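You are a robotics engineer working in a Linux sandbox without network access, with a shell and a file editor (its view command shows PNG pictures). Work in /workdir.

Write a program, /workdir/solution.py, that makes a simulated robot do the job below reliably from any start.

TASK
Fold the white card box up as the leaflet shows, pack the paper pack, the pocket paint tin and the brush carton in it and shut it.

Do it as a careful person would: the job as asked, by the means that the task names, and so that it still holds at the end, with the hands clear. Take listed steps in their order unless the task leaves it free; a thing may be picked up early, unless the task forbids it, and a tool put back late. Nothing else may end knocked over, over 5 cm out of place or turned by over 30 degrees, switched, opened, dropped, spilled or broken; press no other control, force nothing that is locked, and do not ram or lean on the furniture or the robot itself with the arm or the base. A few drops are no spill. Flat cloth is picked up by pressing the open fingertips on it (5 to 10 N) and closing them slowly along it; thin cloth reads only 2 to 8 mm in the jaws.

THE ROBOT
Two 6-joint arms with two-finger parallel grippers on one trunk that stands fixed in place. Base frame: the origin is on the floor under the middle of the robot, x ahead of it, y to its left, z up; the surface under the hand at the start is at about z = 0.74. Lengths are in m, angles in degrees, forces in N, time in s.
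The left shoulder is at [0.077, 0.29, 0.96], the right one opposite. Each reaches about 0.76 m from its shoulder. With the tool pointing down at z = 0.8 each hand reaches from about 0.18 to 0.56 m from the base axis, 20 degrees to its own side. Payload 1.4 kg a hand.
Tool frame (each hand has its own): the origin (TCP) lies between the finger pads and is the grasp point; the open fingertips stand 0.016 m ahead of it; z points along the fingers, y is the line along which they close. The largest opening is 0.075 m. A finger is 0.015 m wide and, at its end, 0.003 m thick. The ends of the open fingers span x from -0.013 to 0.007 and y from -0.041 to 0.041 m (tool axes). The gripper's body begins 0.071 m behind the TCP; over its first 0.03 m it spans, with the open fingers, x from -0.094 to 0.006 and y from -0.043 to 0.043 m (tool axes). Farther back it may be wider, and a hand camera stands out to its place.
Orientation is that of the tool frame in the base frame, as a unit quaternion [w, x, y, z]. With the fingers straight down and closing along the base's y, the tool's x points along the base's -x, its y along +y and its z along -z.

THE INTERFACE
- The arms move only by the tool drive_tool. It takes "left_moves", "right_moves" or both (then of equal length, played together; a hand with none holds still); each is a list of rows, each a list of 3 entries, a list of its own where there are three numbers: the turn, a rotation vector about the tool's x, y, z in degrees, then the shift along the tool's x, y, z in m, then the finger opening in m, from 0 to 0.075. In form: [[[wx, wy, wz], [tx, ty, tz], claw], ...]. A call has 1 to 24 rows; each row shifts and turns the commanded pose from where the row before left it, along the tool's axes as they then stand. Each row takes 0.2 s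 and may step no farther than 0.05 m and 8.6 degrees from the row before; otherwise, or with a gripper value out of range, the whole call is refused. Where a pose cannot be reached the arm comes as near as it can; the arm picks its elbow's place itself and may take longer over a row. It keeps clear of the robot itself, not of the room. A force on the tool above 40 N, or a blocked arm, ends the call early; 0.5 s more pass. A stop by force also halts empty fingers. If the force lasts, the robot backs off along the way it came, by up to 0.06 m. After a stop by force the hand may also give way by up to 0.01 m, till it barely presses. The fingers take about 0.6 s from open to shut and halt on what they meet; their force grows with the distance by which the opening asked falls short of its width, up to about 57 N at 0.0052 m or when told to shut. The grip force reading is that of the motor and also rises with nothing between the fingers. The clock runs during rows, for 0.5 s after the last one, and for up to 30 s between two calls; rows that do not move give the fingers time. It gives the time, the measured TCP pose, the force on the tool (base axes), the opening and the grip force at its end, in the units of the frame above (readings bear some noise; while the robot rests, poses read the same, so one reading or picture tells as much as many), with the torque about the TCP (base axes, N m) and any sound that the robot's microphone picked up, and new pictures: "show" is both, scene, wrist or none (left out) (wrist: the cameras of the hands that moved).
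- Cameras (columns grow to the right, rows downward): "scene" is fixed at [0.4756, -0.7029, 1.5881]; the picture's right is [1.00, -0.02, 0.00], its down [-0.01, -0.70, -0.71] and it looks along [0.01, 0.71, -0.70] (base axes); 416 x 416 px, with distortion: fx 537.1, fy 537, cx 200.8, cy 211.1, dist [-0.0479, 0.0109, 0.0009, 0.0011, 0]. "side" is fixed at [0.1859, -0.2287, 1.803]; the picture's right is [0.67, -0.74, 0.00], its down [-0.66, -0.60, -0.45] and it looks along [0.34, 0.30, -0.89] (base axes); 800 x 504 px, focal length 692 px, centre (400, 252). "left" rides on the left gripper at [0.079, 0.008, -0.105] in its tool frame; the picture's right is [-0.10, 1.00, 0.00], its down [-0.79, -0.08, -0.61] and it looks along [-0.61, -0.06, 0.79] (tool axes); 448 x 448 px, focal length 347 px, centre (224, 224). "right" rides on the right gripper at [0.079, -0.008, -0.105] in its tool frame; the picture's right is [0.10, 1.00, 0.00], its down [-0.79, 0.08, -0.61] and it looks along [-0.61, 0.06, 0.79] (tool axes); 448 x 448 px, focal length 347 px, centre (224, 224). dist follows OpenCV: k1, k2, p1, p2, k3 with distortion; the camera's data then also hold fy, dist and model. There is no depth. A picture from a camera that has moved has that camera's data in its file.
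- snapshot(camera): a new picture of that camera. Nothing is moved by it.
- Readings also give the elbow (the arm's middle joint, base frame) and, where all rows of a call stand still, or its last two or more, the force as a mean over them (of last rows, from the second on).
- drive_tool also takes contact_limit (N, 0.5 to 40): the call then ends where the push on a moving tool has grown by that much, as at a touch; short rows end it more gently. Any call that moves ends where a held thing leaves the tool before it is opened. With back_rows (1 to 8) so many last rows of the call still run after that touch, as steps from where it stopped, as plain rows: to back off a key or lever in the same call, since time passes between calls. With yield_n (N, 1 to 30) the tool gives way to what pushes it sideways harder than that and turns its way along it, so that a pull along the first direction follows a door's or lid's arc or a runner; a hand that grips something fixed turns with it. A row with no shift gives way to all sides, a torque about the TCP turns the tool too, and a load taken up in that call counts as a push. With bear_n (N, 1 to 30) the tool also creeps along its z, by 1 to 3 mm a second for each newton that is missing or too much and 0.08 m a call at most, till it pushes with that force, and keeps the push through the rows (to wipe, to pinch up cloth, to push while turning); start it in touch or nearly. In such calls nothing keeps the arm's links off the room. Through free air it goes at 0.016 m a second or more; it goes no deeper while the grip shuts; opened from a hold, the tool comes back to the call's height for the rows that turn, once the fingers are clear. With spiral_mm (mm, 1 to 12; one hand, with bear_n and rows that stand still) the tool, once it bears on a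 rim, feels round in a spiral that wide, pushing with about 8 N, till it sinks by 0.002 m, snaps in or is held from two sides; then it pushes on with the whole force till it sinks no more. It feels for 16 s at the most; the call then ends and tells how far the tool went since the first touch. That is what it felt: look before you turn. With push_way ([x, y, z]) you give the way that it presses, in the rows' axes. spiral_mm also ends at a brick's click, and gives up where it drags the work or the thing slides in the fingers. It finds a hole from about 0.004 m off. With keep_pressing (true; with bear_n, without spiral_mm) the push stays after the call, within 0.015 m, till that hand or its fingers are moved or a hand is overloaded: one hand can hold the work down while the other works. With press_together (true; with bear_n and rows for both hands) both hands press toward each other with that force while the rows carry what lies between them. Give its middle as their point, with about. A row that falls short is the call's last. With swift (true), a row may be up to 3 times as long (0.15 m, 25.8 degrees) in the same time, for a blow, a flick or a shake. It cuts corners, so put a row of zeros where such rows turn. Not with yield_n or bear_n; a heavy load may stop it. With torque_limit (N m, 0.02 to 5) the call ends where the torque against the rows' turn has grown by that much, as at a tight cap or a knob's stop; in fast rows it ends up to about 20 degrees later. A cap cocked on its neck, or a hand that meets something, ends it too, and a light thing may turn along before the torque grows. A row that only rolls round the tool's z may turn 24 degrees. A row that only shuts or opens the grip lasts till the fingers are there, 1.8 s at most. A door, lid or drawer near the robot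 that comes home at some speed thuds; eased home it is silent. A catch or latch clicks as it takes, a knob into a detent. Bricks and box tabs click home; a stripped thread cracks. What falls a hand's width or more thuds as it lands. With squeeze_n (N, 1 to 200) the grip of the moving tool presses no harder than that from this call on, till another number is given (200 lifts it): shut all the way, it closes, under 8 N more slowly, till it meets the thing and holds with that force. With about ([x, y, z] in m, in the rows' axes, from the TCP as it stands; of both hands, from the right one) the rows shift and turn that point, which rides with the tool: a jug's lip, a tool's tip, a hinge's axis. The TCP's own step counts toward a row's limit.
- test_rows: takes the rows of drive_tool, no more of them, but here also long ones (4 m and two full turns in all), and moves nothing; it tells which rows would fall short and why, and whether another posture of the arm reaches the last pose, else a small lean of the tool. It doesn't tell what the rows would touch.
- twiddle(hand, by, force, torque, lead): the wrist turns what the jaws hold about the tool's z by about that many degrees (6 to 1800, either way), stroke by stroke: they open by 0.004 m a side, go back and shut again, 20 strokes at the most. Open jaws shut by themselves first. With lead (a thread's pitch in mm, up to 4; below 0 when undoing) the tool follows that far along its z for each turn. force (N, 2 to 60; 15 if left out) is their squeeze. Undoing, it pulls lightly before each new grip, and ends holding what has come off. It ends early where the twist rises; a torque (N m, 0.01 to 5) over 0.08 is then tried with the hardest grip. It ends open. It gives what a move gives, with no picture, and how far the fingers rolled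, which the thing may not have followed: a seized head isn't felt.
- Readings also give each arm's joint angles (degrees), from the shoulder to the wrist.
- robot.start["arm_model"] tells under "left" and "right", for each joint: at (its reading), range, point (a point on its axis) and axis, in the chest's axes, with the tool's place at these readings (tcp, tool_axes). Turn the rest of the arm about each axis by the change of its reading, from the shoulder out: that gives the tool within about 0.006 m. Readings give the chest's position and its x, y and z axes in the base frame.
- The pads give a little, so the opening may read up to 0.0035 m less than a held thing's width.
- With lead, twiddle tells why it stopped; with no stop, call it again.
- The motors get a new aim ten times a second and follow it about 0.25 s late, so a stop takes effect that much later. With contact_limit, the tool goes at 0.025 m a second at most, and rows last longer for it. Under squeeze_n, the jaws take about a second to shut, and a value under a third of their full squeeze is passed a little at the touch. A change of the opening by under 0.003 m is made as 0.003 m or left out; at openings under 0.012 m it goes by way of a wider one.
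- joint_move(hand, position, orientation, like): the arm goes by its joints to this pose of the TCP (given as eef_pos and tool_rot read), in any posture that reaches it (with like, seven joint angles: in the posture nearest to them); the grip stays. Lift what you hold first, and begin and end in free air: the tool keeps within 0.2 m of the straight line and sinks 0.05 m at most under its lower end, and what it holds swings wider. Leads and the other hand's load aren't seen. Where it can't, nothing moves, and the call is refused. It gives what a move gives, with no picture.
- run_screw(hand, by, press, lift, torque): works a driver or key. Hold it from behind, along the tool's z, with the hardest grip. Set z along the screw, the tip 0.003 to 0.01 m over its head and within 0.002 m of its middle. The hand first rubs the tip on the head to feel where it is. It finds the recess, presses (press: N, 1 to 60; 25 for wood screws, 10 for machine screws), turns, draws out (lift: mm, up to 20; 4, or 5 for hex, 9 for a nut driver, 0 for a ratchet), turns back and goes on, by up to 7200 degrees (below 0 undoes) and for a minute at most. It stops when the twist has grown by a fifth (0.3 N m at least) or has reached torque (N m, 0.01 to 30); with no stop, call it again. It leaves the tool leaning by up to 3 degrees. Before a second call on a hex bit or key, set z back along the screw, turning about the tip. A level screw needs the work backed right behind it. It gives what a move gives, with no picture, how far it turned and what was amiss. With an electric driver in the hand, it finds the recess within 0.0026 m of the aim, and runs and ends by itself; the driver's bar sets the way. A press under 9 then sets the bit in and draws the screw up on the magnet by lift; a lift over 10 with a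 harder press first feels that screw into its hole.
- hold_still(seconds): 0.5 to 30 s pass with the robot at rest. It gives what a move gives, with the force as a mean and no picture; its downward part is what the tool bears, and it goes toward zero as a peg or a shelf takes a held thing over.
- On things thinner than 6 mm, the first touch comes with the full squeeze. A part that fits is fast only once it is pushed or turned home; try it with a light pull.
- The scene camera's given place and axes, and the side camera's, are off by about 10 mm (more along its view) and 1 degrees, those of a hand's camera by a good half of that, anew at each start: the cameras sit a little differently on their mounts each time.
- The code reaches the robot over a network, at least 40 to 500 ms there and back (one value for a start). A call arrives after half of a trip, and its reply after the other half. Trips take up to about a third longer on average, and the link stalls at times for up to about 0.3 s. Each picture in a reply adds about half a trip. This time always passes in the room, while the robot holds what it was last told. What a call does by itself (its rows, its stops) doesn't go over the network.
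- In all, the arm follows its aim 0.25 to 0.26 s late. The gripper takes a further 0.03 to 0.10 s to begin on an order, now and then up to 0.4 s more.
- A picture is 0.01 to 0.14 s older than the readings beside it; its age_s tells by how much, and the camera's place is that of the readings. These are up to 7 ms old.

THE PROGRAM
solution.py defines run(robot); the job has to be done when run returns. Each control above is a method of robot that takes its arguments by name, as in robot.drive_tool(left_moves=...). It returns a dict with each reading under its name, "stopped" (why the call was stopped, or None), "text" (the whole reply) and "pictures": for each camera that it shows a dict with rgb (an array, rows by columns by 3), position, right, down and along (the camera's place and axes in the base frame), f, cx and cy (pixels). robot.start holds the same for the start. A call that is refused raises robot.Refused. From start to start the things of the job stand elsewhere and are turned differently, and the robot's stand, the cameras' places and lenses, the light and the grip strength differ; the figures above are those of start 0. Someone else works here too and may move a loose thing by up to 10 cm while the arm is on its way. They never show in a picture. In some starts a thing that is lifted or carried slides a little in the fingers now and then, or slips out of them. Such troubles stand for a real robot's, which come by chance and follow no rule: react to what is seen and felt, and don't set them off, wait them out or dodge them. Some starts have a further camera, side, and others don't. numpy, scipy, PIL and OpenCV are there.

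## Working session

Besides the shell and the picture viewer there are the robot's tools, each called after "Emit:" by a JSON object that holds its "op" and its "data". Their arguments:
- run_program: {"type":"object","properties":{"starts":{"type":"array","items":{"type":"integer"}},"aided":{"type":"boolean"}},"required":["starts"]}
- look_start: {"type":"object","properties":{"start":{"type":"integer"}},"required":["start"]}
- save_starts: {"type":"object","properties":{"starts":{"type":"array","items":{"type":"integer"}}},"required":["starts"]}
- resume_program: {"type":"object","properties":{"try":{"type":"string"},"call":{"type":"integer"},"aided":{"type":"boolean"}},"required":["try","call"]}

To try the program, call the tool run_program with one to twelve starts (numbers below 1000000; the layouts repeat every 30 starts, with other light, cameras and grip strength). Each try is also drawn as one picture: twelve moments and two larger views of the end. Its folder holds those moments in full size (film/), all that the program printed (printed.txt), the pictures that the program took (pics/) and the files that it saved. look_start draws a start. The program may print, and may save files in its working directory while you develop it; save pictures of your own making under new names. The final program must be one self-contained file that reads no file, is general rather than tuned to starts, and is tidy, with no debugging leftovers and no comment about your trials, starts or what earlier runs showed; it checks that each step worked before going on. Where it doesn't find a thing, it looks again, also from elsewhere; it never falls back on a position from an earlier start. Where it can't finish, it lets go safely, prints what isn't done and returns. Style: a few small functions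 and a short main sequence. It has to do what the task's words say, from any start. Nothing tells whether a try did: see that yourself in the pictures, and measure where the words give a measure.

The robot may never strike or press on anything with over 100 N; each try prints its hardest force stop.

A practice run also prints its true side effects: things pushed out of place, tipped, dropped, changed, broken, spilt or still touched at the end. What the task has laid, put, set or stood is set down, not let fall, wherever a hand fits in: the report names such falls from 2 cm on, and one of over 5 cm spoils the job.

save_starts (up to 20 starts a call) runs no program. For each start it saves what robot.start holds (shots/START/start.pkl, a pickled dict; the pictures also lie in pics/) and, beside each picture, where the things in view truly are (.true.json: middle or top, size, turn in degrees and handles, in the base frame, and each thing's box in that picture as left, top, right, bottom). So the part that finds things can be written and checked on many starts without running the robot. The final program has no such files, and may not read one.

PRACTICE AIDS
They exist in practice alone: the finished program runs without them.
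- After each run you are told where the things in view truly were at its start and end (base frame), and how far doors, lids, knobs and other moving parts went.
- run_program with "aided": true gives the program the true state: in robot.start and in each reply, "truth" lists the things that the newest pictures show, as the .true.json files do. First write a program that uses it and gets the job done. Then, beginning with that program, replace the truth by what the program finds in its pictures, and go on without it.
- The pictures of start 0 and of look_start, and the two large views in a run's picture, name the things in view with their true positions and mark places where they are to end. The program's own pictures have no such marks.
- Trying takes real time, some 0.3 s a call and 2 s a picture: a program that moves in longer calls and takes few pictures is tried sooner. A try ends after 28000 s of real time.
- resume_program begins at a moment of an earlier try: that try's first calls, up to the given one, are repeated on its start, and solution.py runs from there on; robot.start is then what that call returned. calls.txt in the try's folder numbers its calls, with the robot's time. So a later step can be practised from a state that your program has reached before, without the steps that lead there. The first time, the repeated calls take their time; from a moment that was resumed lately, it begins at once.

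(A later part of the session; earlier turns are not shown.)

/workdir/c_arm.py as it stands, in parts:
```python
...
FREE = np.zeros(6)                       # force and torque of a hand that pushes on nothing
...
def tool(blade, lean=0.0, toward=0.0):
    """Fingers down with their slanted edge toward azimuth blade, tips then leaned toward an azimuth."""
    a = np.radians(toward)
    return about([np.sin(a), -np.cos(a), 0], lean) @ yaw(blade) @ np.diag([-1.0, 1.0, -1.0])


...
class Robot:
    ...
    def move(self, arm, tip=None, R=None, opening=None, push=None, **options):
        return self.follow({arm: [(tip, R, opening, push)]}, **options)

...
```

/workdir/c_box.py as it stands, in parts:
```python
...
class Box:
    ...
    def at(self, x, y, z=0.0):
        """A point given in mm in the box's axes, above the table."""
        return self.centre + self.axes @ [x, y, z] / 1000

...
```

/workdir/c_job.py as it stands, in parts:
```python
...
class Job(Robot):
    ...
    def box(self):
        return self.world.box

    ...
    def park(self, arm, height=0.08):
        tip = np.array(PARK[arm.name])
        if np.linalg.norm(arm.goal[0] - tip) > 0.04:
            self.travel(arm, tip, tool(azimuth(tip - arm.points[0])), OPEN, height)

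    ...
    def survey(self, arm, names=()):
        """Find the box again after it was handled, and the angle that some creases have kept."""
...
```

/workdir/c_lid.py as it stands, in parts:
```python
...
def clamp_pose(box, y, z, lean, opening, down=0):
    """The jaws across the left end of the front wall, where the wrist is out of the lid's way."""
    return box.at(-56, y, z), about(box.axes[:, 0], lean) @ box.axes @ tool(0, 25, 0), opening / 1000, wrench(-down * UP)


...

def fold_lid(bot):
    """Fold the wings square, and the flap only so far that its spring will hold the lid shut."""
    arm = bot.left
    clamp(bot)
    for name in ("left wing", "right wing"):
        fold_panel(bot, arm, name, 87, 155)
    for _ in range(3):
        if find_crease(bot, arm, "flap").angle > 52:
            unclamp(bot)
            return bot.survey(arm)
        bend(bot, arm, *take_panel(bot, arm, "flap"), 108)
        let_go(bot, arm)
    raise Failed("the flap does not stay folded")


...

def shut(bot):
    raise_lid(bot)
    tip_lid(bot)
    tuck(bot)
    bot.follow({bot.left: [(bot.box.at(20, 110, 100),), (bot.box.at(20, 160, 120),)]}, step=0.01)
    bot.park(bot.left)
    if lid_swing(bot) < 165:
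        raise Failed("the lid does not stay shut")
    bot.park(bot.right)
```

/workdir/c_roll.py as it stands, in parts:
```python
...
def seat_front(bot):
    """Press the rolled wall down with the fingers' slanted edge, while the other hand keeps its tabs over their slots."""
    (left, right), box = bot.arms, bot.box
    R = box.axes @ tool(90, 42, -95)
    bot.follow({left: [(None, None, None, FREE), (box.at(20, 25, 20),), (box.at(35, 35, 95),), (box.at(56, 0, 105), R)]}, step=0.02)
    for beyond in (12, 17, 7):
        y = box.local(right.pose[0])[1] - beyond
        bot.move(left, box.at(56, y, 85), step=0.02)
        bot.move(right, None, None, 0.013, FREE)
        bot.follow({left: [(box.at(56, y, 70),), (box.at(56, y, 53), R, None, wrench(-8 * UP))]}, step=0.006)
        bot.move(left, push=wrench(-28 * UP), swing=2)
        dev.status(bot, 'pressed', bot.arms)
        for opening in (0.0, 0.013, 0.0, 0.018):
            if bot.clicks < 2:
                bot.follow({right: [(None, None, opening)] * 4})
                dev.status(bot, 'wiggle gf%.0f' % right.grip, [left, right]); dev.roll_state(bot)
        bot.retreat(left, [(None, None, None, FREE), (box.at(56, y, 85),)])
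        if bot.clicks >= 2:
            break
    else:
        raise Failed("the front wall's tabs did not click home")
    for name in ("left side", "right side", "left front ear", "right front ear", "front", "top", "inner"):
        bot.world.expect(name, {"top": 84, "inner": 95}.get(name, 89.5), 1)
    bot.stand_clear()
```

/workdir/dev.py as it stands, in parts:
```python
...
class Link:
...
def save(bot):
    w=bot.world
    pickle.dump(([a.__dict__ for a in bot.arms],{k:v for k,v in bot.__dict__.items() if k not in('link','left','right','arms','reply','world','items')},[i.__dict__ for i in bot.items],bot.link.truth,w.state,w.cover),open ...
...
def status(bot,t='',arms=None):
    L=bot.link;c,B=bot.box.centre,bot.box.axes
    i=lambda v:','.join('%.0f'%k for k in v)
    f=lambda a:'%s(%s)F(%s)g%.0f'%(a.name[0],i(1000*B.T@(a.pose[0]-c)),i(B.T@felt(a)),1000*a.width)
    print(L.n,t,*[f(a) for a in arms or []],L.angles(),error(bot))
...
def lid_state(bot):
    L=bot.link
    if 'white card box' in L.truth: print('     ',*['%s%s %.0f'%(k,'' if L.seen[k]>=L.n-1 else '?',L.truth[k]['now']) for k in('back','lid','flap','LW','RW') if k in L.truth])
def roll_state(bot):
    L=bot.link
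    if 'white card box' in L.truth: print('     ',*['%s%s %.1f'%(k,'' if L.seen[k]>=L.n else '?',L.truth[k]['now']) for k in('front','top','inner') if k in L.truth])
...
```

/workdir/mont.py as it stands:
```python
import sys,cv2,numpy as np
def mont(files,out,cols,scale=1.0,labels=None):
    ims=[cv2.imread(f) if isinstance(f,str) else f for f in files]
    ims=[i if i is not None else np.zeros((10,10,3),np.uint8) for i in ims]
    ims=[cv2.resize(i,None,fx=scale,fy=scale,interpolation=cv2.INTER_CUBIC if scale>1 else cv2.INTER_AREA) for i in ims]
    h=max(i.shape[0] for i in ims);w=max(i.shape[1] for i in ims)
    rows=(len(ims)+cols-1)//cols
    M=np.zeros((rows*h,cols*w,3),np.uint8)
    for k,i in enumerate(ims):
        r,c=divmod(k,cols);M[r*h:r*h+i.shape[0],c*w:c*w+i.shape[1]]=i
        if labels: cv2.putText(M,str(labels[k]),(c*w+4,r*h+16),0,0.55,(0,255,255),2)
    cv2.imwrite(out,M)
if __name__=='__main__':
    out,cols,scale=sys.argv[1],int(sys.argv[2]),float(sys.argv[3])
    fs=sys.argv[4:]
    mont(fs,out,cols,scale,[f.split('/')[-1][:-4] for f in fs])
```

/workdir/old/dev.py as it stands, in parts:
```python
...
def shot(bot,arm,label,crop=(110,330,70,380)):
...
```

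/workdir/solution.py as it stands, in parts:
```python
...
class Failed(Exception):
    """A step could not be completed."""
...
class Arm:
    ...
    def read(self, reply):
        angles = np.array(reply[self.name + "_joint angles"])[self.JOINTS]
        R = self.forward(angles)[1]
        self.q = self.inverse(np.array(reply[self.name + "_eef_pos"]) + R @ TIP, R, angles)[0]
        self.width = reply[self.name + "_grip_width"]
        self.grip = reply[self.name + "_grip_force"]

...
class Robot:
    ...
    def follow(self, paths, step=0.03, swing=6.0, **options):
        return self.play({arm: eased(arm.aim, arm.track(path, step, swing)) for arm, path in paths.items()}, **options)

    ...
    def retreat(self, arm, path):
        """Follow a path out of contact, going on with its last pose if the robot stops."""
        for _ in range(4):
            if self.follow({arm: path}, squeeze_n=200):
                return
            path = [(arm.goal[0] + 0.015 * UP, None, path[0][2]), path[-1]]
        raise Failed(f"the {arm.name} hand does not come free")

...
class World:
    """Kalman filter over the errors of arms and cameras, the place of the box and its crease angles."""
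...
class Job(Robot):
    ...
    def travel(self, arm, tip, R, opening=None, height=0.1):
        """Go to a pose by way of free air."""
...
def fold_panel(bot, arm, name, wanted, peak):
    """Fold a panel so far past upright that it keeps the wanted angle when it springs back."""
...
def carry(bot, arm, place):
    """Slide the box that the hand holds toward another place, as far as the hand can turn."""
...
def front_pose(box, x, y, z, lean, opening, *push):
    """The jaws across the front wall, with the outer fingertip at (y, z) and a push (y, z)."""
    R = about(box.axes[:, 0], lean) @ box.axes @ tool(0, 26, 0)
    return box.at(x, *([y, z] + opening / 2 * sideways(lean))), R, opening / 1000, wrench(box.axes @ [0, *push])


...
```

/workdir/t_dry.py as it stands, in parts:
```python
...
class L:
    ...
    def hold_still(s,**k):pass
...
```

View /tmp/m.png

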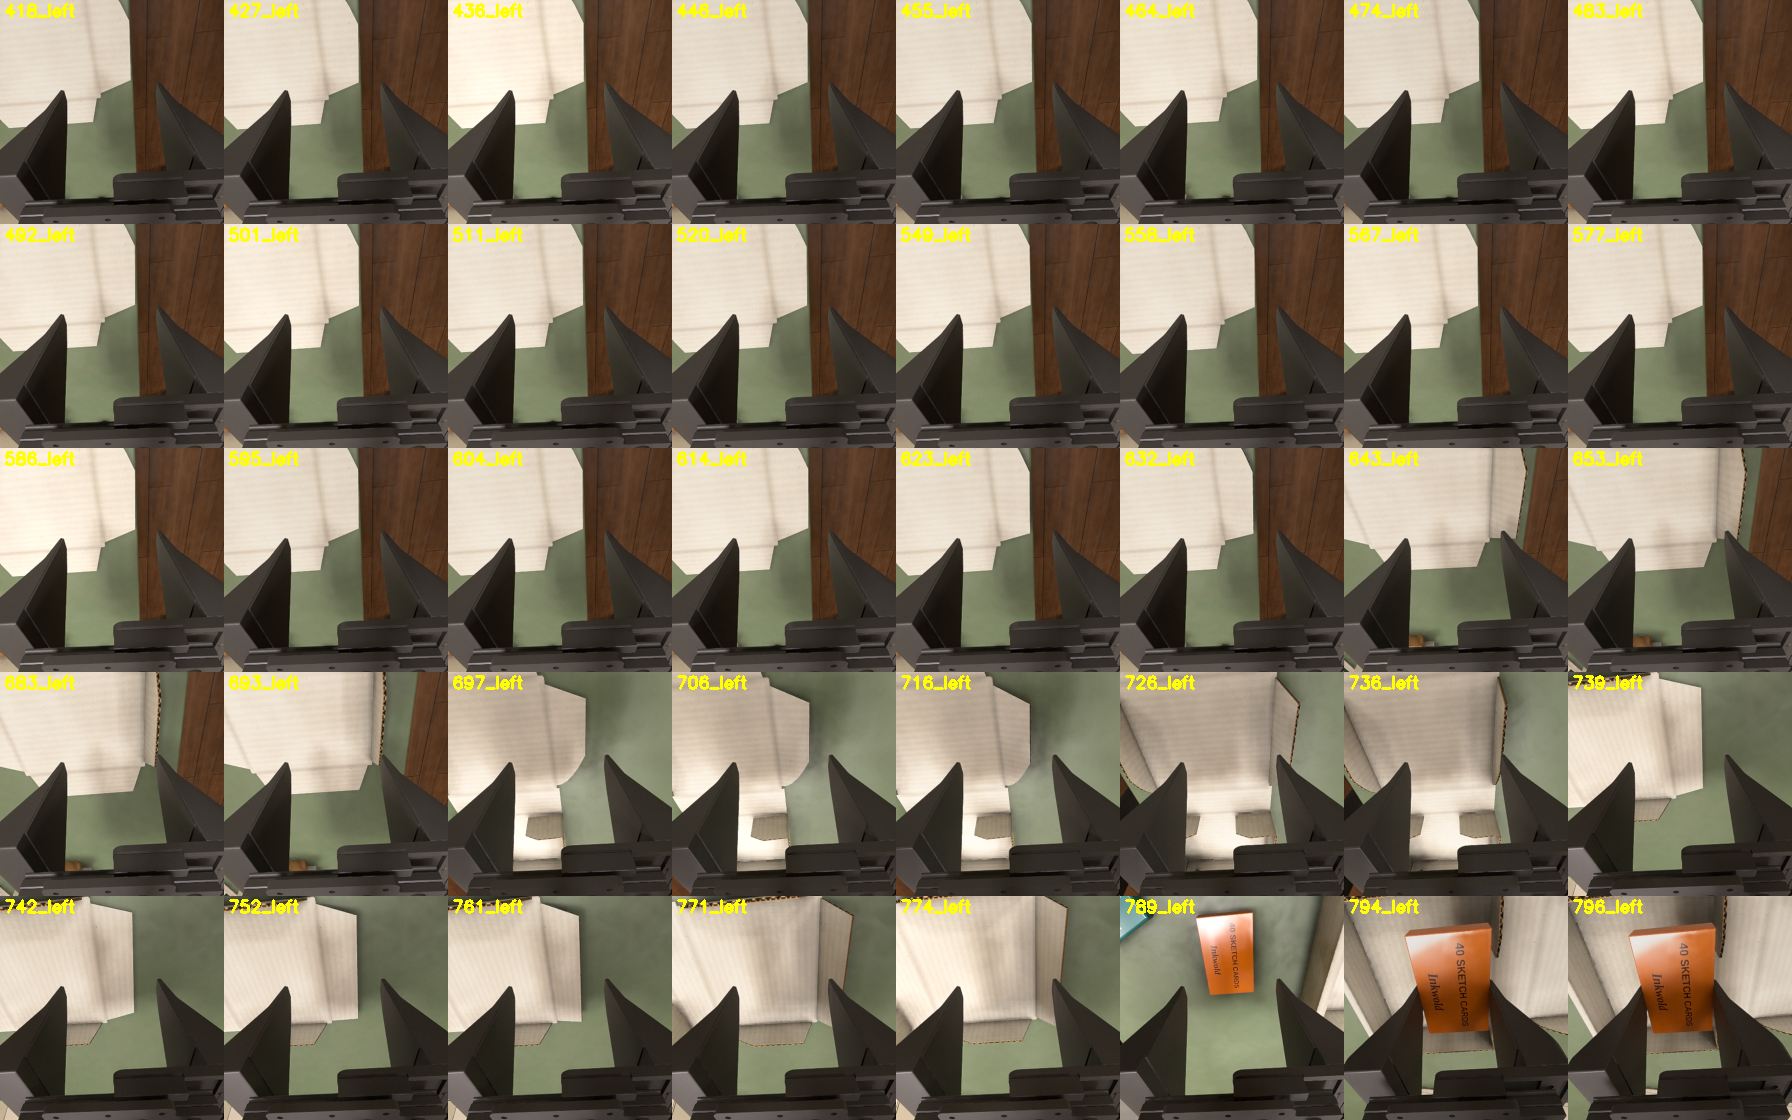

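```bash
cd /workdir && sed -n '/def travel/,/def overview/p' c_job.py c_arm.py | head -90; grep -n "^== " runs/119_start217/log.txt | tail -6;  grep -n "^== " runs/119_start225/log.txt | tail -6; tail -12 runs/119_start225/log.txt; cat rl.sh
```

```text
    def travel(self, arm, tip, R, opening=None, height=0.1):
        """Go to a pose by way of free air."""
        self.rise(arm, height)
        above = np.r_[tip[:2], max(tip[2], TABLE + height)]
        q = arm.posture(above, R)
        if q is None or not self.swing(arm, q, opening):
            raise Failed(f"the {arm.name} hand cannot get there")
        if tip[2] < above[2] - 0.001:
            self.move(arm, tip, R)

    def park(self, arm, height=0.08):
        tip = np.array(PARK[arm.name])
        if np.linalg.norm(arm.goal[0] - tip) > 0.04:
            self.travel(arm, tip, tool(azimuth(tip - arm.points[0])), OPEN, height)

    def stand_clear(self):
        """Let go of everything and take both hands away."""
        for arm in self.arms:
            for move in (lambda: self.follow({arm: [(None, None, min(arm.width + 0.012, OPEN), FREE)] * 4}, squeeze_n=200),
                         lambda: self.rise(arm, 0.04), lambda: self.rise(arm, 0.1), lambda: self.park(arm, 0)):
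                with contextlib.suppress(Failed, self.link.Refused):
                    move()

    def overview(self):
97:== roll in the front wall t=679 real=570 saved at 331
122:== fold the wings and flap t=794 real=680 saved at 392
160:== pack the paper pack t=1072 real=1111 saved at 540
173:== pack the paint tin t=1133 real=1151 saved at 568
185:== pack the brush carton t=1191 real=1187 saved at 594
201:== shut the box t=1271 real=1238 saved at 629
88:== roll in the front wall t=673 real=542 saved at 299
109:== fold the wings and flap t=793 real=653 saved at 359
144:== pack the paper pack t=1060 real=1048 saved at 495
156:== pack the paint tin t=1120 real=1085 saved at 521
168:== pack the brush carton t=1186 real=1134 saved at 548
180:== shut the box t=1251 real=1176 saved at 574
603 push l(18,56,53)F(0,-1,-0)g60 r(5,-69,81)F(1,4,-2)g0 back=86 lid=72 flap=88 | -3 -3 1 t0
604 push l(17,55,53)F(0,-2,-0)g60 r(6,-63,77)F(1,6,-2)g0 RB=89 flap=98 | -3 -1 1 t0
605 push l(17,55,53)F(0,-2,-0)g60 r(6,-60,75)F(1,6,-2)g0 flap=104 | -3 -1 1 t0
606 down l(18,52,43)F(-0,-1,-10)g57 r(1,-56,73)F(-0,1,-0)g0 LB=94 back=91 lid=92 RB=93 flap=88 | -3 0 1 t0
      back 91 lid 92 flap 88 LW? 88 RW 89
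608 pressed l(18,55,44)F(0,1,-17)g57 r(10,-119,98)F(-2,-5,4)g0  | -3 0 1 t0
   showing 0.0
   scores 111.0 [136. 127. 161. 148. 201.]
   scores 139.0 [127. 139. 169. 166. 228.]
615 see back 88/88 lid 94/95 at 402 158 1  | -4 -2 0 t0
      back? 88 lid 95 flap 85 LW 88 RW 89
The box is folded, packed and shut.
for r in runs/$1_*; do echo $r; grep -A26 "== roll in" $r/log.txt | grep -E "behind|raised|miss|clamped" | tail -n +4 | sed -E 's/^[0-9]+ //; s/\|.*//; s/ l\(.*g0//; s/[LR][FB]?=[0-9]+ //g; s/miss //; s/r\([-0-9]+,/(/; s/F\([-0-9]+,/F(/' | tr '\n' ';'; echo; done
```

```bash
cd /workdir && python3 - <<'E'
s=open('c_lid.py').read()
s=s.replace('''    for name in ("left wing", "right wing"):
        fold_panel(bot, arm, name, 87, 155)
''','''    for name in ("left wing", "right wing"):
        fold_wing(bot, name)
''')
s=s.replace('''def fold_lid(bot):''','''def fold_wing(bot, name):
    """Fold a wing of the clamped box, shifting the box if the wing's edge gives the finger no purchase."""
    try:
        fold_panel(bot, bot.left, name, 87, 155)
    except Failed:
        place = bot.world.state[World.PLACE]
        carry(bot, bot.right, place + [np.copysign(14, bot.place[0] - place[0]), 0, 0])
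        fold_panel(bot, bot.left, name, 87, 155)


def fold_lid(bot):''')
s=s.replace('''def shut(bot):''','''def press_home(bot):
    """Press the rolled wall and the lid's edge down with the slanted side of the shut fingers."""
    def pose(z, down=0):
        return front_pose(bot.box, 0, -61, z, 50, 0, 0, -down)

    bot.travel(bot.right, *pose(80)[:3], 0.1)
    bot.follow({bot.right: [pose(56), pose(49, 8), pose(48, 24)] + [()] * 5}, step=0.006, swing=2)
    dev.status(bot, 'home', [bot.right]); dev.roll_state(bot); dev.lid_state(bot); dev.shot(bot)
    bot.retreat(bot.right, [pose(48), pose(56), pose(90)])
    dev.shot(bot); dev.status(bot, 'off', [bot.right]); dev.roll_state(bot); dev.lid_state(bot)


def shut(bot):''')
s=s.replace('''        raise Failed("the lid does not stay shut")
''','''        raise Failed("the lid does not stay shut")
    dev.roll_state(bot); dev.save(bot)
    press_home(bot)
''')
open('c_lid.py','w').write(s)
open('dev.py','a').write('''def shot(bot):
    for n in ('right','side'): bot.link.snapshot(camera=n)
''')
E
cat mk.sh; ./mk.sh "dev.RESUME=('119_start225',574)"; cat solution.py
```

```text
#!/bin/bash
# usage: mk.sh "dev statements"
cat > /workdir/solution.py <<F
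import sys
sys.path.insert(0,'/workdir')
import dev
$1
from c_main import run
F
import sys
sys.path.insert(0,'/workdir')
import dev
dev.RESUME=('119_start225',574)
from c_main import run
```

Emit:
{"op": "resume_program", "data": {"try": "119_start225", "call": 574, "aided": true}}

```text
start 225: the program ran to its end; ended at 1393 s after 50 calls; force stops 0; side effects: none; picture: runs/122_start225/film.png
truly, at the start (base frame, m): white card box middle [0.421, 0.217, 0.741], turned 12.0 degrees; paper pack middle [0.533, -0.022, 0.748], turned 112.0 degrees; white card box inside top [0.421, 0.218, 0.743], turned 12.0 degrees; pocket paint tin middle [0.349, -0.106, 0.749], turned 116.0 degrees; brush carton middle [0.568, -0.179, 0.748], turned -114.0 degrees; white card box left side middle [0.312, 0.193, 0.741], turned to 0.0 degrees (shut 90.0, open 0.0); white card box left back ear middle [0.291, 0.292, 0.741], turned to 0.0 degrees (shut 90.0, open 0.0); white card box back wall middle [0.4, 0.316, 0.741], turned to -0.0 degrees (shut 90.0, open 0.0); white card box left front ear middle [0.334, 0.093, 0.741], turned to -0.0 degrees (shut 90.0, open 0.0); white card box left lid wing middle [0.28, 0.392, 0.741], turned to 0.0 degrees (shut 90.0, open 0.0); white card box front wall middle [0.443, 0.117, 0.741], turned to -0.0 degrees (shut 90.0, open 0.0); white card box inner wall middle [0.455, 0.062, 0.741], turned to -0.0 degrees (shut 90.0, open 0.0); white card box lid middle [0.379, 0.41, 0.741], turned to -0.0 degrees (shut 90.0, open 0.0); white card box wall top middle [0.449, 0.089, 0.741], turned to -0.0 degrees (shut 90.0, open 0.0); white card box right side middle [0.53, 0.24, 0.741], turned to 0.0 degrees (shut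 90.0, open 0.0); white card box right back ear middle [0.509, 0.339, 0.741], turned to 0.0 degrees (shut 90.0, open 0.0)
truly, at the end (base frame, m): white card box middle [0.398, 0.156, 0.741], turned 1.0 degrees; white card box inside top [0.398, 0.158, 0.743], turned 1.0 degrees; pocket paint tin middle [0.377, 0.131, 0.752], turned 1.0 degrees; brush carton middle [0.446, 0.16, 0.751], turned 91.0 degrees; white card box left back ear middle [0.338, 0.229, 0.767], turned to 89.5 degrees (shut 90.0, open 0.0); white card box back wall middle [0.397, 0.234, 0.767], turned to 87.6 degrees (shut 90.0, open 0.0); white card box left lid wing middle [0.316, 0.16, 0.769], turned to 88.2 degrees (shut 90.0, open 0.0); white card box left side middle [0.312, 0.155, 0.767], turned to 89.7 degrees (shut 90.0, open 0.0); brass thumb nut middle [0.369, 0.75, 0.746], turned -90.0 degrees; white card box right back ear middle [0.456, 0.231, 0.767], turned to 89.5 degrees (shut 90.0, open 0.0); white card box lid middle [0.398, 0.163, 0.788], turned to 95.0 degrees (shut 90.0, open 0.0)
truly, parts that move: white card box left side turns from 90 (shut) to 0 (open) degrees: 0 at the start, 0 to 137.4 on the way, 89.7 at the end; white card box left back ear turns from 90 (shut) to 0 (open) degrees: 0 at the start, -5.8 to 160.1 on the way, 89.5 at the end; white card box back wall turns from 90 (shut) to 0 (open) degrees: -0 at the start, -1.5 to 90.6 on the way, 87.6 at the end; white card box left front ear turns from 90 (shut) to 0 (open) degrees: -0 at the start, -5.8 to 153.5 on the way, 89.6 at the end; white card box left lid wing turns from 90 (shut) to 0 (open) degrees: 0 at the start, 0 to 151.6 on the way, 88.2 at the end; white card box front wall turns from 90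 (shut) to 0 (open) degrees: -0 at the start, -0.8 to 91.4 on the way, 89.5 at the end; white card box inner wall turns from 90 (shut) to 0 (open) degrees: -0 at the start, -0 to 124.5 on the way, 96.7 at the end; white card box lid turns from 90 (shut) to 0 (open) degrees: -0 at the start, -1.6 to 95.1 on the way, 95 at the end
```

```bash
cd /workdir && d=$(ls -d runs/122_*); tail -16 $d/log.txt
```

```text
      back 91 lid 92 flap 88 LW? 88 RW 89
608 pressed l(18,55,44)F(0,1,-16)g57 r(10,-119,99)F(-2,-4,3)g0  | -3 1 2 t0
   showing 0.0
   scores 109.0 [131. 118. 155. 142. 191.]
   scores 138.0 [129. 141. 170. 163. 222.]
615 see back 88/88 lid 93/95 at 403 158 0  | -5 -2 1 t0
      back? 88 lid 95 flap 85 LW 88 RW 89
      front 89.6 top 77.3 inner 101.7
saved at 615
618 home r(-12,-67,32)F(-0,-1,-24)g0 LB=90 inner=97 lid=95 top=84 RB=90 flap=83 | -5 -2 1 t0
      front 89.5 top 83.7 inner 96.8
      back? 88 lid 95 flap 83 LW 88 RW 89
623 off r(-0,-60,90)F(0,-1,-0)g0 back=88 | -5 -2 1 t0
      front 89.5 top 83.7 inner 96.7
      back 88 lid 95 flap 83 LW 88 RW 89
The box is folded, packed and shut.
```

```bash
cd /workdir && P=runs/122_start225/pics; ls $P/*.png | tail -4; python3 mont.py /tmp/m.png 3 1 $(ls $P/*.png | tail -4 | head -3)
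```

```text
runs/122_start225/pics/679_right.png
runs/122_start225/pics/680_side.png
runs/122_start225/pics/682_right.png
runs/122_start225/pics/683_side.png
```

View /tmp/m.png

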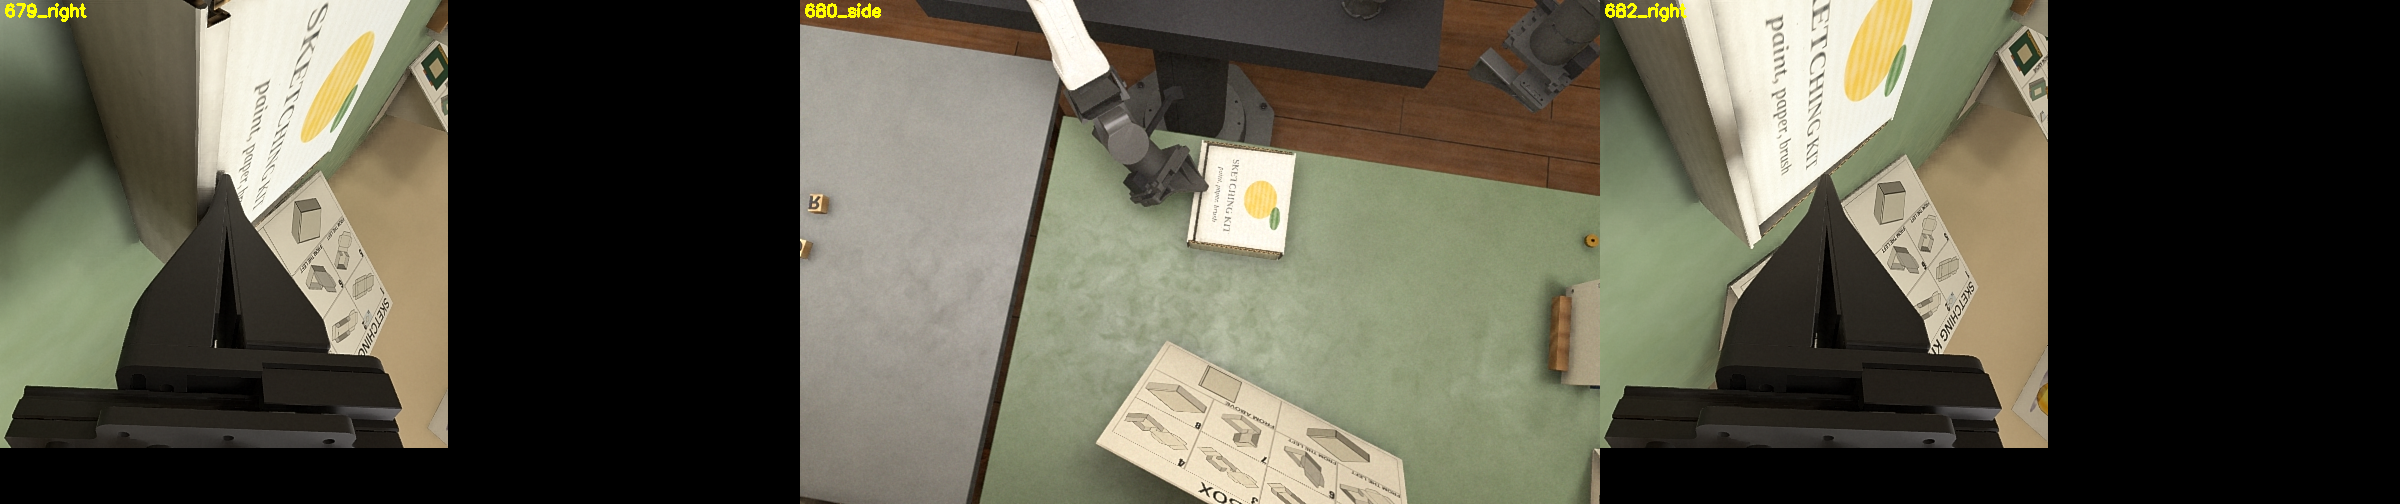

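```bash
cd /workdir && cat > t_home.py <<'E'
import c_lid
from c_lid import *
def press_home(bot):
    for x,y,lean in ((5,-60,35),):
        def pose(z, down=0): return front_pose(bot.box, x, y, z, lean, 0, 0.1*down, -down)
        bot.travel(bot.right, *pose(80)[:3], 0.1)
        bot.follow({bot.right: [pose(56)]}, step=0.006, swing=2)
        for f in (6,12,18,24,30):
            bot.follow({bot.right: [pose(48, f)] + [()] * 3}, step=0.006, swing=2)
            if f==18: dev.shot(bot)
            dev.status(bot, 'home', [bot.right]); dev.roll_state(bot)
        bot.link.hold_still(seconds=10); dev.roll_state(bot)
        dev.shot(bot)
        bot.retreat(bot.right, [pose(48), pose(56), pose(90)]); dev.roll_state(bot); dev.lid_state(bot)
c_lid.press_home=press_home
E
./mk.sh "dev.RESUME=('119_start225',574);import t_home"
```

```text
(no output)
```

Emit:
{"op": "resume_program", "data": {"try": "119_start225", "call": 574, "aided": true}}

```text
start 225: the program ran to its end; ended at 1413 s after 58 calls; force stops 0; side effects: none; picture: runs/123_start225/film.png
truly, at the start (base frame, m): white card box middle [0.421, 0.217, 0.741], turned 12.0 degrees; paper pack middle [0.533, -0.022, 0.748], turned 112.0 degrees; white card box inside top [0.421, 0.218, 0.743], turned 12.0 degrees; pocket paint tin middle [0.349, -0.106, 0.749], turned 116.0 degrees; brush carton middle [0.568, -0.179, 0.748], turned -114.0 degrees; white card box left side middle [0.312, 0.193, 0.741], turned to 0.0 degrees (shut 90.0, open 0.0); white card box left back ear middle [0.291, 0.292, 0.741], turned to 0.0 degrees (shut 90.0, open 0.0); white card box back wall middle [0.4, 0.316, 0.741], turned to -0.0 degrees (shut 90.0, open 0.0); white card box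 left front ear middle [0.334, 0.093, 0.741], turned to -0.0 degrees (shut 90.0, open 0.0); white card box left lid wing middle [0.28, 0.392, 0.741], turned to 0.0 degrees (shut 90.0, open 0.0); white card box front wall middle [0.443, 0.117, 0.741], turned to -0.0 degrees (shut 90.0, open 0.0); white card box inner wall middle [0.455, 0.062, 0.741], turned to -0.0 degrees (shut 90.0, open 0.0); white card box lid middle [0.379, 0.41, 0.741], turned to -0.0 degrees (shut 90.0, open 0.0); white card box wall top middle [0.449, 0.089, 0.741], turned to -0.0 degrees (shut 90.0, open 0.0); white card box right side middle [0.53, 0.24, 0.741], turned to 0.0 degrees (shut 90.0, open 0.0); white card box right back ear middle [0.509, 0.339, 0.741], turned to 0.0 degrees (shut 90.0, open 0.0)
truly, at the end (base frame, m): white card box middle [0.399, 0.157, 0.741], turned 1.0 degrees; white card box inside top [0.399, 0.158, 0.743], turned 1.0 degrees; pocket paint tin middle [0.377, 0.132, 0.752], turned 1.0 degrees; brush carton middle [0.446, 0.16, 0.751], turned 91.0 degrees; white card box left back ear middle [0.339, 0.23, 0.767], turned to 89.4 degrees (shut 90.0, open 0.0); white card box back wall middle [0.398, 0.234, 0.767], turned to 87.6 degrees (shut 90.0, open 0.0); white card box left lid wing middle [0.316, 0.161, 0.769], turned to 88.2 degrees (shut 90.0, open 0.0); white card box left side middle [0.312, 0.156, 0.767], turned to 89.7 degrees (shut 90.0, open 0.0); brass thumb nut middle [0.369, 0.75, 0.746], turned -90.0 degrees; white card box right back ear middle [0.456, 0.231, 0.767], turned to 89.4 degrees (shut 90.0, open 0.0); white card box lid middle [0.399, 0.164, 0.788], turned to 95.0 degrees (shut 90.0, open 0.0)
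truly, parts that move: white card box left side turns from 90 (shut) to 0 (open) degrees: 0 at the start, 0 to 89.7 on the way, 89.7 at the end; white card box left back ear turns from 90 (shut) to 0 (open) degrees: 0 at the start, 0 to 93.8 on the way, 89.4 at the end; white card box back wall turns from 90 (shut) to 0 (open) degrees: -0 at the start, -1.2 to 90.6 on the way, 87.6 at the end; white card box left front ear turns from 90 (shut) to 0 (open) degrees: -0 at the start, -0 to 89.8 on the way, 89.6 at the end; white card box left lid wing turns from 90 (shut) to 0 (open) degrees: 0 at the start, 0 to 88.5 on the way, 88.2 at the end; white card box front wall turns from 90 (shut) to 0 (open) degrees: -0 at the start, -0 to 90.2 on the way, 89.6 at the end; white card box inner wall turns from 90 (shut) to 0 (open) degrees: -0 at the start, -0 to 101.6 on the way, 101.6 at the end; white card box lid turns from 90 (shut) to 0 (open) degrees: -0 at the start, -1.2 to 95.1 on the way, 95 at the end
```

```bash
cd /workdir && d=$(ls -d runs/123_*); tail -17 $d/log.txt; python3 mont.py /tmp/m.png 2 1 $(ls $d/pics/*right.png | tail -2)
```

```text
      front 89.6 top 77.4 inner 101.6
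saved at 615
619 home r(1,-64,46)F(2,2,-7)g0 LB=90 back=88 lid=95 RB=90 flap=85 | -4 -3 1 t0
      front 89.6 top 77.4 inner 101.6
620 home r(-1,-64,44)F(2,2,-13)g0  | -4 -3 1 t0
      front 89.6 top 77.4 inner 101.6
623 home r(-5,-67,40)F(1,2,-18)g0  | -4 -2 1 t0
      front 89.6 top 77.3 inner 101.6
624 home r(-8,-68,33)F(0,1,-23)g0  | -4 -2 1 t0
      front 89.6 top 77.3 inner 101.6
  STOP 625 stopped in row 6 (right hand): the arm was blocked (hand on something outside); the commanded pose is now the 
625 home r(-2,-64,46)F(1,4,-31)g0  | -4 -2 1 t0
      front 89.6 top 77.3 inner 101.6
      front 89.6 top 77.3 inner 101.6
      front 89.6 top 77.3 inner 101.6
      back 88 lid 95 flap 85 LW 88 RW 89
The box is folded, packed and shut.
```

View /tmp/m.png

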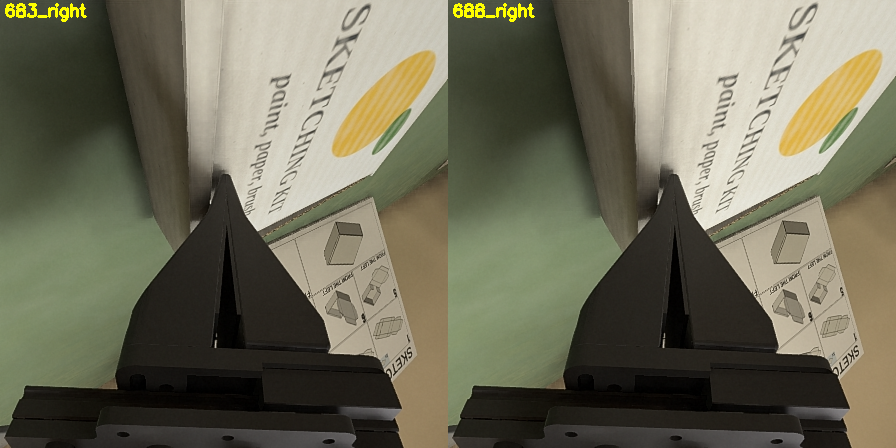

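```bash
cd /workdir && python3 - <<'E'
s=open('c_lid.py').read()
a=s.index('def press_home');b=s.index('def shut(')
s=s[:a]+s[b:]
s=s.replace('''    dev.roll_state(bot); dev.save(bot)
    press_home(bot)
''','''    dev.roll_state(bot)
''')
open('c_lid.py','w').write(s)
E
cat > t_home.py <<'E'
import c_main
from c_lid import *
def press_home(bot):
    bot.park(bot.left)
    for x,y,lean in ((5,-55,45),):
        def pose(z, down=0): return front_pose(bot.box, x, y, z, lean, 0, 0, -down)
        bot.travel(bot.right, *clamp_pose(bot.box, -73, 80, 0, 75)[:3], 0.08)
        bot.survey(bot.right)
        bot.follow({bot.right: [pose(75)]}, step=0.02)
        bot.follow({bot.right: [pose(54)]}, step=0.006, swing=2)
        for f in (6,10,14,18,22):
            bot.follow({bot.right: [pose(45, f)] + [()] * 3}, step=0.006, swing=2)
            if f==14: dev.shot(bot)
            dev.status(bot, 'home', [bot.right]); dev.roll_state(bot)
        bot.link.hold_still(seconds=5); dev.roll_state(bot)
        dev.shot(bot)
        bot.retreat(bot.right, [pose(45), pose(56), pose(90)]); dev.roll_state(bot)
        bot.link.hold_still(seconds=30); dev.roll_state(bot)
c_main.shut=press_home
E
./mk.sh "dev.RESUME=('119_start225',574);import t_home"
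```

```text
(no output)
```

Emit:
{"op": "resume_program", "data": {"try": "119_start225", "call": 574, "aided": true}}

```text
start 225: the program ran to its end; ended at 1326 s after 19 calls; force stops 0; side effects: none; picture: runs/124_start225/film.png
truly, at the start (base frame, m): white card box middle [0.421, 0.217, 0.741], turned 12.0 degrees; paper pack middle [0.533, -0.022, 0.748], turned 112.0 degrees; white card box inside top [0.421, 0.218, 0.743], turned 12.0 degrees; pocket paint tin middle [0.349, -0.106, 0.749], turned 116.0 degrees; brush carton middle [0.568, -0.179, 0.748], turned -114.0 degrees; white card box left side middle [0.312, 0.193, 0.741], turned to 0.0 degrees (shut 90.0, open 0.0); white card box left back ear middle [0.291, 0.292, 0.741], turned to 0.0 degrees (shut 90.0, open 0.0); white card box back wall middle [0.4, 0.316, 0.741], turned to -0.0 degrees (shut 90.0, open 0.0); white card box left front ear middle [0.334, 0.093, 0.741], turned to -0.0 degrees (shut 90.0, open 0.0); white card box left lid wing middle [0.28, 0.392, 0.741], turned to 0.0 degrees (shut 90.0, open 0.0); white card box front wall middle [0.443, 0.117, 0.741], turned to -0.0 degrees (shut 90.0, open 0.0); white card box inner wall middle [0.455, 0.062, 0.741], turned to -0.0 degrees (shut 90.0, open 0.0); white card box lid middle [0.379, 0.41, 0.741], turned to -0.0 degrees (shut 90.0, open 0.0); white card box wall top middle [0.449, 0.089, 0.741], turned to -0.0 degrees (shut 90.0, open 0.0); white card box right side middle [0.53, 0.24, 0.741], turned to 0.0 degrees (shut 90.0, open 0.0); white card box right back ear middle [0.509, 0.339, 0.741], turned to 0.0 degrees (shut 90.0, open 0.0)
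truly, at the end (base frame, m): white card box middle [0.403, 0.191, 0.741], turned -2.0 degrees; paper pack middle [0.383, 0.227, 0.751], turned -2.0 degrees; white card box inside top [0.404, 0.193, 0.743], turned -2.0 degrees; pocket paint tin middle [0.381, 0.167, 0.752], turned -2.0 degrees; brush carton middle [0.451, 0.192, 0.751], turned 88.0 degrees; white card box wall top middle [0.401, 0.118, 0.792], turned to 81.7 degrees (shut 90.0, open 0.0); white card box inner wall middle [0.401, 0.121, 0.768], turned to 97.4 degrees (shut 90.0, open 0.0); white card box front wall middle [0.401, 0.114, 0.767], turned to 89.5 degrees (shut 90.0, open 0.0); white card box right front ear middle [0.459, 0.116, 0.767], turned to 89.6 degrees (shut 90.0, open 0.0); white card box left side middle [0.317, 0.194, 0.767], turned to 88.8 degrees (shut 90.0, open 0.0); white card box right side middle [0.49, 0.188, 0.767], turned to 88.9 degrees (shut 90.0, open 0.0); white card box left back ear middle [0.347, 0.267, 0.767], turned to 88.7 degrees (shut 90.0, open 0.0); white card box right back ear middle [0.465, 0.26, 0.767], turned to 94.3 degrees (shut 90.0, open 0.0); white card box back wall middle [0.407, 0.293, 0.741], turned to 0.0 degrees (shut 90.0, open 0.0); white card box left lid wing middle [0.328, 0.395, 0.761], turned to 88.5 degrees (shut 90.0, open 0.0); white card box lid middle [0.41, 0.389, 0.741], turned to -0.0 degrees (shut 90.0, open 0.0)
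truly, parts that move: white card box left side turns from 90 (shut) to 0 (open) degrees: 0 at the start, 0 to 88.8 on the way, 88.8 at the end; white card box left back ear turns from 90 (shut) to 0 (open) degrees: 0 at the start, 0 to 88.7 on the way, 88.7 at the end; white card box back wall turns from 90 (shut) to 0 (open) degrees: -0 at the start, -0 to -0 on the way, 0 at the end; white card box left front ear turns from 90 (shut) to 0 (open) degrees: -0 at the start, -0 to 90.8 on the way, 90.8 at the end; white card box left lid wing turns from 90 (shut) to 0 (open) degrees: 0 at the start, 0 to 88.5 on the way, 88.5 at the end; white card box front wall turns from 90 (shut) to 0 (open) degrees: -0 at the start, -0 to 90.5 on the way, 89.5 at the end; white card box inner wall turns from 90 (shut) to 0 (open) degrees: -0 at the start, -0 to 98.5 on the way, 97.4 at the end; white card box lid turns from 90 (shut) to 0 (open) degrees: -0 at the start, -0 to -0 on the way, -0 at the end
```

```bash
cd /workdir && d=$(ls -d runs/124_*); tail -17 $d/log.txt; python3 mont.py /tmp/m.png 2 1 $(ls $d/pics/*right.png | tail -2)
```

```text
== shut the box t=1251 real=0 saved at 574
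579 see at 408 190 -2 [0.5 0.8] | -5 1 0 t0
582 home r(0,-57,43)F(-0,-1,-5)g0  | -5 1 0 t0
      front 90.1 top 80.6 inner 98.5
583 home r(0,-58,41)F(-0,-1,-9)g0  | -5 1 0 t0
      front 90.2 top 80.6 inner 98.5
586 home r(-1,-58,39)F(-0,-1,-13)g0  | -5 1 0 t0
      front 90.5 top 80.6 inner 98.5
587 home r(-3,-61,36)F(-0,-1,-17)g0  | -4 1 0 t0
      front 90.5 top 80.6 inner 98.5
588 home r(-5,-62,30)F(-1,-2,-21)g0  | -4 1 0 t0
      front 90.5 top 81.2 inner 98.0
      front 90.4 top 81.6 inner 97.5
      front 89.5 top 81.7 inner 97.4
      front 89.5 top 81.7 inner 97.4
The box is folded, packed and shut.
```

View /tmp/m.png

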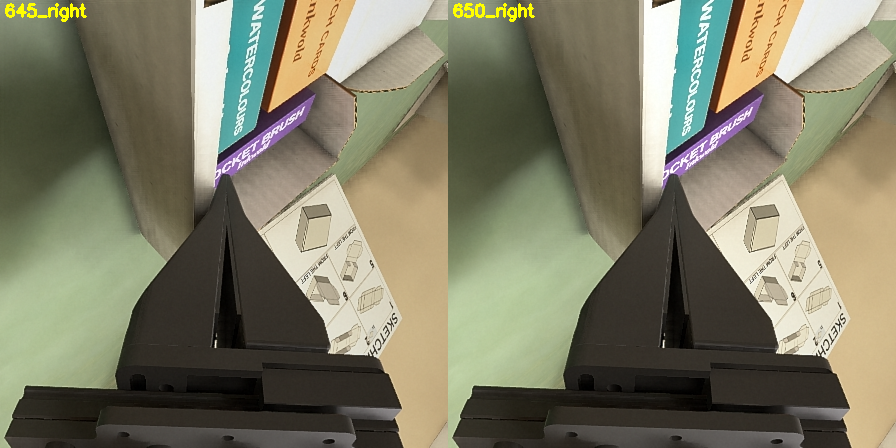

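```bash
cd /workdir && cat > t_trace.py <<'E'
import dev,sys
old=dev.Link.note
def note(s,r):
    old(s,r)
    t=s.truth.get('top',{}).get('now');
    if t is not None and abs(t-s.__dict__.get('last',0))>0.15:
        s.last=t;f=sys._getframe();names=[]
        while f: names.append('%s:%d'%(f.f_code.co_name,f.f_lineno));f=f.f_back
        print('   TOP',s.n,t,s.truth['inner']['now'],s.truth['front']['now'],'g%.1f gf%.0f'%(1000*r.get('right_grip_width',0),r.get('right_grip_force',0)),names[3:6])
dev.Link.note=note
E
./mk.sh "dev.RESUME=('119_start225',574);import t_trace"; sed -n '/def follow/,/def move/p' c_arm.py c_job.py | head -70
```

```text
    def follow(self, paths, step=0.03, swing=6.0, **options):
        return self.play({arm: eased(arm.aim, arm.track(path, step, swing)) for arm, path in paths.items()}, **options)

    def move(self, arm, tip=None, R=None, opening=None, push=None, **options):
```

Emit:
{"op": "resume_program", "data": {"try": "119_start225", "call": 574, "aided": true}}

```text
start 225: the program ran to its end; ended at 1376 s after 42 calls; force stops 0; side effects: none; picture: runs/125_start225/film.png
truly, at the start (base frame, m): white card box middle [0.421, 0.217, 0.741], turned 12.0 degrees; paper pack middle [0.533, -0.022, 0.748], turned 112.0 degrees; white card box inside top [0.421, 0.218, 0.743], turned 12.0 degrees; pocket paint tin middle [0.349, -0.106, 0.749], turned 116.0 degrees; brush carton middle [0.568, -0.179, 0.748], turned -114.0 degrees; white card box left side middle [0.312, 0.193, 0.741], turned to 0.0 degrees (shut 90.0, open 0.0); white card box left back ear middle [0.291, 0.292, 0.741], turned to 0.0 degrees (shut 90.0, open 0.0); white card box back wall middle [0.4, 0.316, 0.741], turned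 to -0.0 degrees (shut 90.0, open 0.0); white card box left front ear middle [0.334, 0.093, 0.741], turned to -0.0 degrees (shut 90.0, open 0.0); white card box left lid wing middle [0.28, 0.392, 0.741], turned to 0.0 degrees (shut 90.0, open 0.0); white card box front wall middle [0.443, 0.117, 0.741], turned to -0.0 degrees (shut 90.0, open 0.0); white card box inner wall middle [0.455, 0.062, 0.741], turned to -0.0 degrees (shut 90.0, open 0.0); white card box lid middle [0.379, 0.41, 0.741], turned to -0.0 degrees (shut 90.0, open 0.0); white card box wall top middle [0.449, 0.089, 0.741], turned to -0.0 degrees (shut 90.0, open 0.0); white card box right side middle [0.53, 0.24, 0.741], turned to 0.0 degrees (shut 90.0, open 0.0); white card box right back ear middle [0.509, 0.339, 0.741], turned to 0.0 degrees (shut 90.0, open 0.0)
truly, at the end (base frame, m): white card box middle [0.397, 0.154, 0.741], turned 1.0 degrees; paper pack middle [0.375, 0.19, 0.751], turned 1.0 degrees; pocket paint tin middle [0.376, 0.13, 0.752], turned 2.0 degrees; brush carton middle [0.445, 0.158, 0.751], turned 91.0 degrees; white card box left back ear middle [0.337, 0.227, 0.767], turned to 89.7 degrees (shut 90.0, open 0.0); white card box back wall middle [0.396, 0.232, 0.767], turned to 88.0 degrees (shut 90.0, open 0.0); white card box left lid wing middle [0.315, 0.157, 0.769], turned to 88.4 degrees (shut 90.0, open 0.0); white card box left side middle [0.311, 0.153, 0.767], turned to 89.6 degrees (shut 90.0, open 0.0); brass thumb nut middle [0.369, 0.75, 0.746], turned -90.0 degrees; white card box right back ear middle [0.455, 0.229, 0.767], turned to 89.5 degrees (shut 90.0, open 0.0); white card box lid middle [0.397, 0.161, 0.788], turned to 94.7 degrees (shut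 90.0, open 0.0)
truly, parts that move: white card box left side turns from 90 (shut) to 0 (open) degrees: 0 at the start, 0 to 89.6 on the way, 89.6 at the end; white card box left back ear turns from 90 (shut) to 0 (open) degrees: 0 at the start, 0 to 93 on the way, 89.7 at the end; white card box back wall turns from 90 (shut) to 0 (open) degrees: -0 at the start, -1.3 to 90.6 on the way, 88 at the end; white card box left front ear turns from 90 (shut) to 0 (open) degrees: -0 at the start, -0 to 90 on the way, 89.6 at the end; white card box left lid wing turns from 90 (shut) to 0 (open) degrees: 0 at the start, 0 to 88.5 on the way, 88.4 at the end; white card box front wall turns from 90 (shut) to 0 (open) degrees: -0 at the start, -0 to 90.5 on the way, 89.6 at the end; white card box inner wall turns from 90 (shut) to 0 (open) degrees: -0 at the start, -0 to 101.4 on the way, 101.4 at the end; white card box lid turns from 90 (shut) to 0 (open) degrees: -0 at the start, -1.5 to 94.7 on the way, 94.7 at the end
   TOP 0 80.6 98.5 89.5 g75.0 gf0 ['<module>:75', '_run_code:88', '_run_module_as_main:203']
```

```bash
cd /workdir && d=$(ls -d runs/125_*); grep -E "TOP|clamp|carried|corner|notch" $d/log.txt
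```

```text
581 clamp r(-59,-76,25)F(-0,-1,-6)g9  | -5 -1 1 t0
582 carried r(-58,-108,26)F(1,-2,-7)g9  | -10 -26 3 t4
   TOP 587 80.4 100.1 90.5 g8.7 gf54 ['follow:288', 'lift_lid:107', 'raise_lid:121']
   TOP 588 79.7 100.7 89.6 g8.7 gf54 ['follow:288', 'lift_lid:109', 'raise_lid:121']
   TOP 594 79.0 101.4 89.6 g8.8 gf54 ['follow:288', 'raise_lid:129', 'shut:196']
594 corner l(19,37,179)F(-0,-0,-5)g43 inner=101 lid=13 flap=87 | -3 1 2 t2
   TOP 595 77.6 101.4 89.6 g0.0 gf42 ['follow:288', 'unclamp:64', 'raise_lid:131']
599 notch l(18,57,54)F(1,-1,-1)g60 r(8,-122,118)F(1,3,-3)g0 back=90 lid=65 top=78 flap=59 | -4 -2 3 t0
```

```bash
cd /workdir && cp c_roll.py c_roll_120.py && python3 - <<'E'
s=open('c_roll.py').read()
s=s.replace('''        bot.retreat(left, [(None, None, None, FREE), (box.at(56, y, 85),)])
''','''        for lean in (42, 45, 48):  # dev
            bot.move(left, box.at(56, y, 53), box.axes @ tool(90, lean, -95), swing=2)  # dev
            dev.status(bot, 'lean %d' % lean, [left, right]); dev.roll_state(bot)
            for opening in (0.0, 0.013, 0.0, 0.018):  # dev
                bot.follow({right: [(None, None, opening)] * 4}); dev.roll_state(bot)
        bot.retreat(left, [(None, None, None, FREE), (box.at(56, y, 85),)]); dev.roll_state(bot)
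''')
open('c_roll.py','w').write(s)
E
./mk.sh "dev.RESUME=('119_start225',299);dev.UNTIL='roll'"
```

```text
(no output)
```

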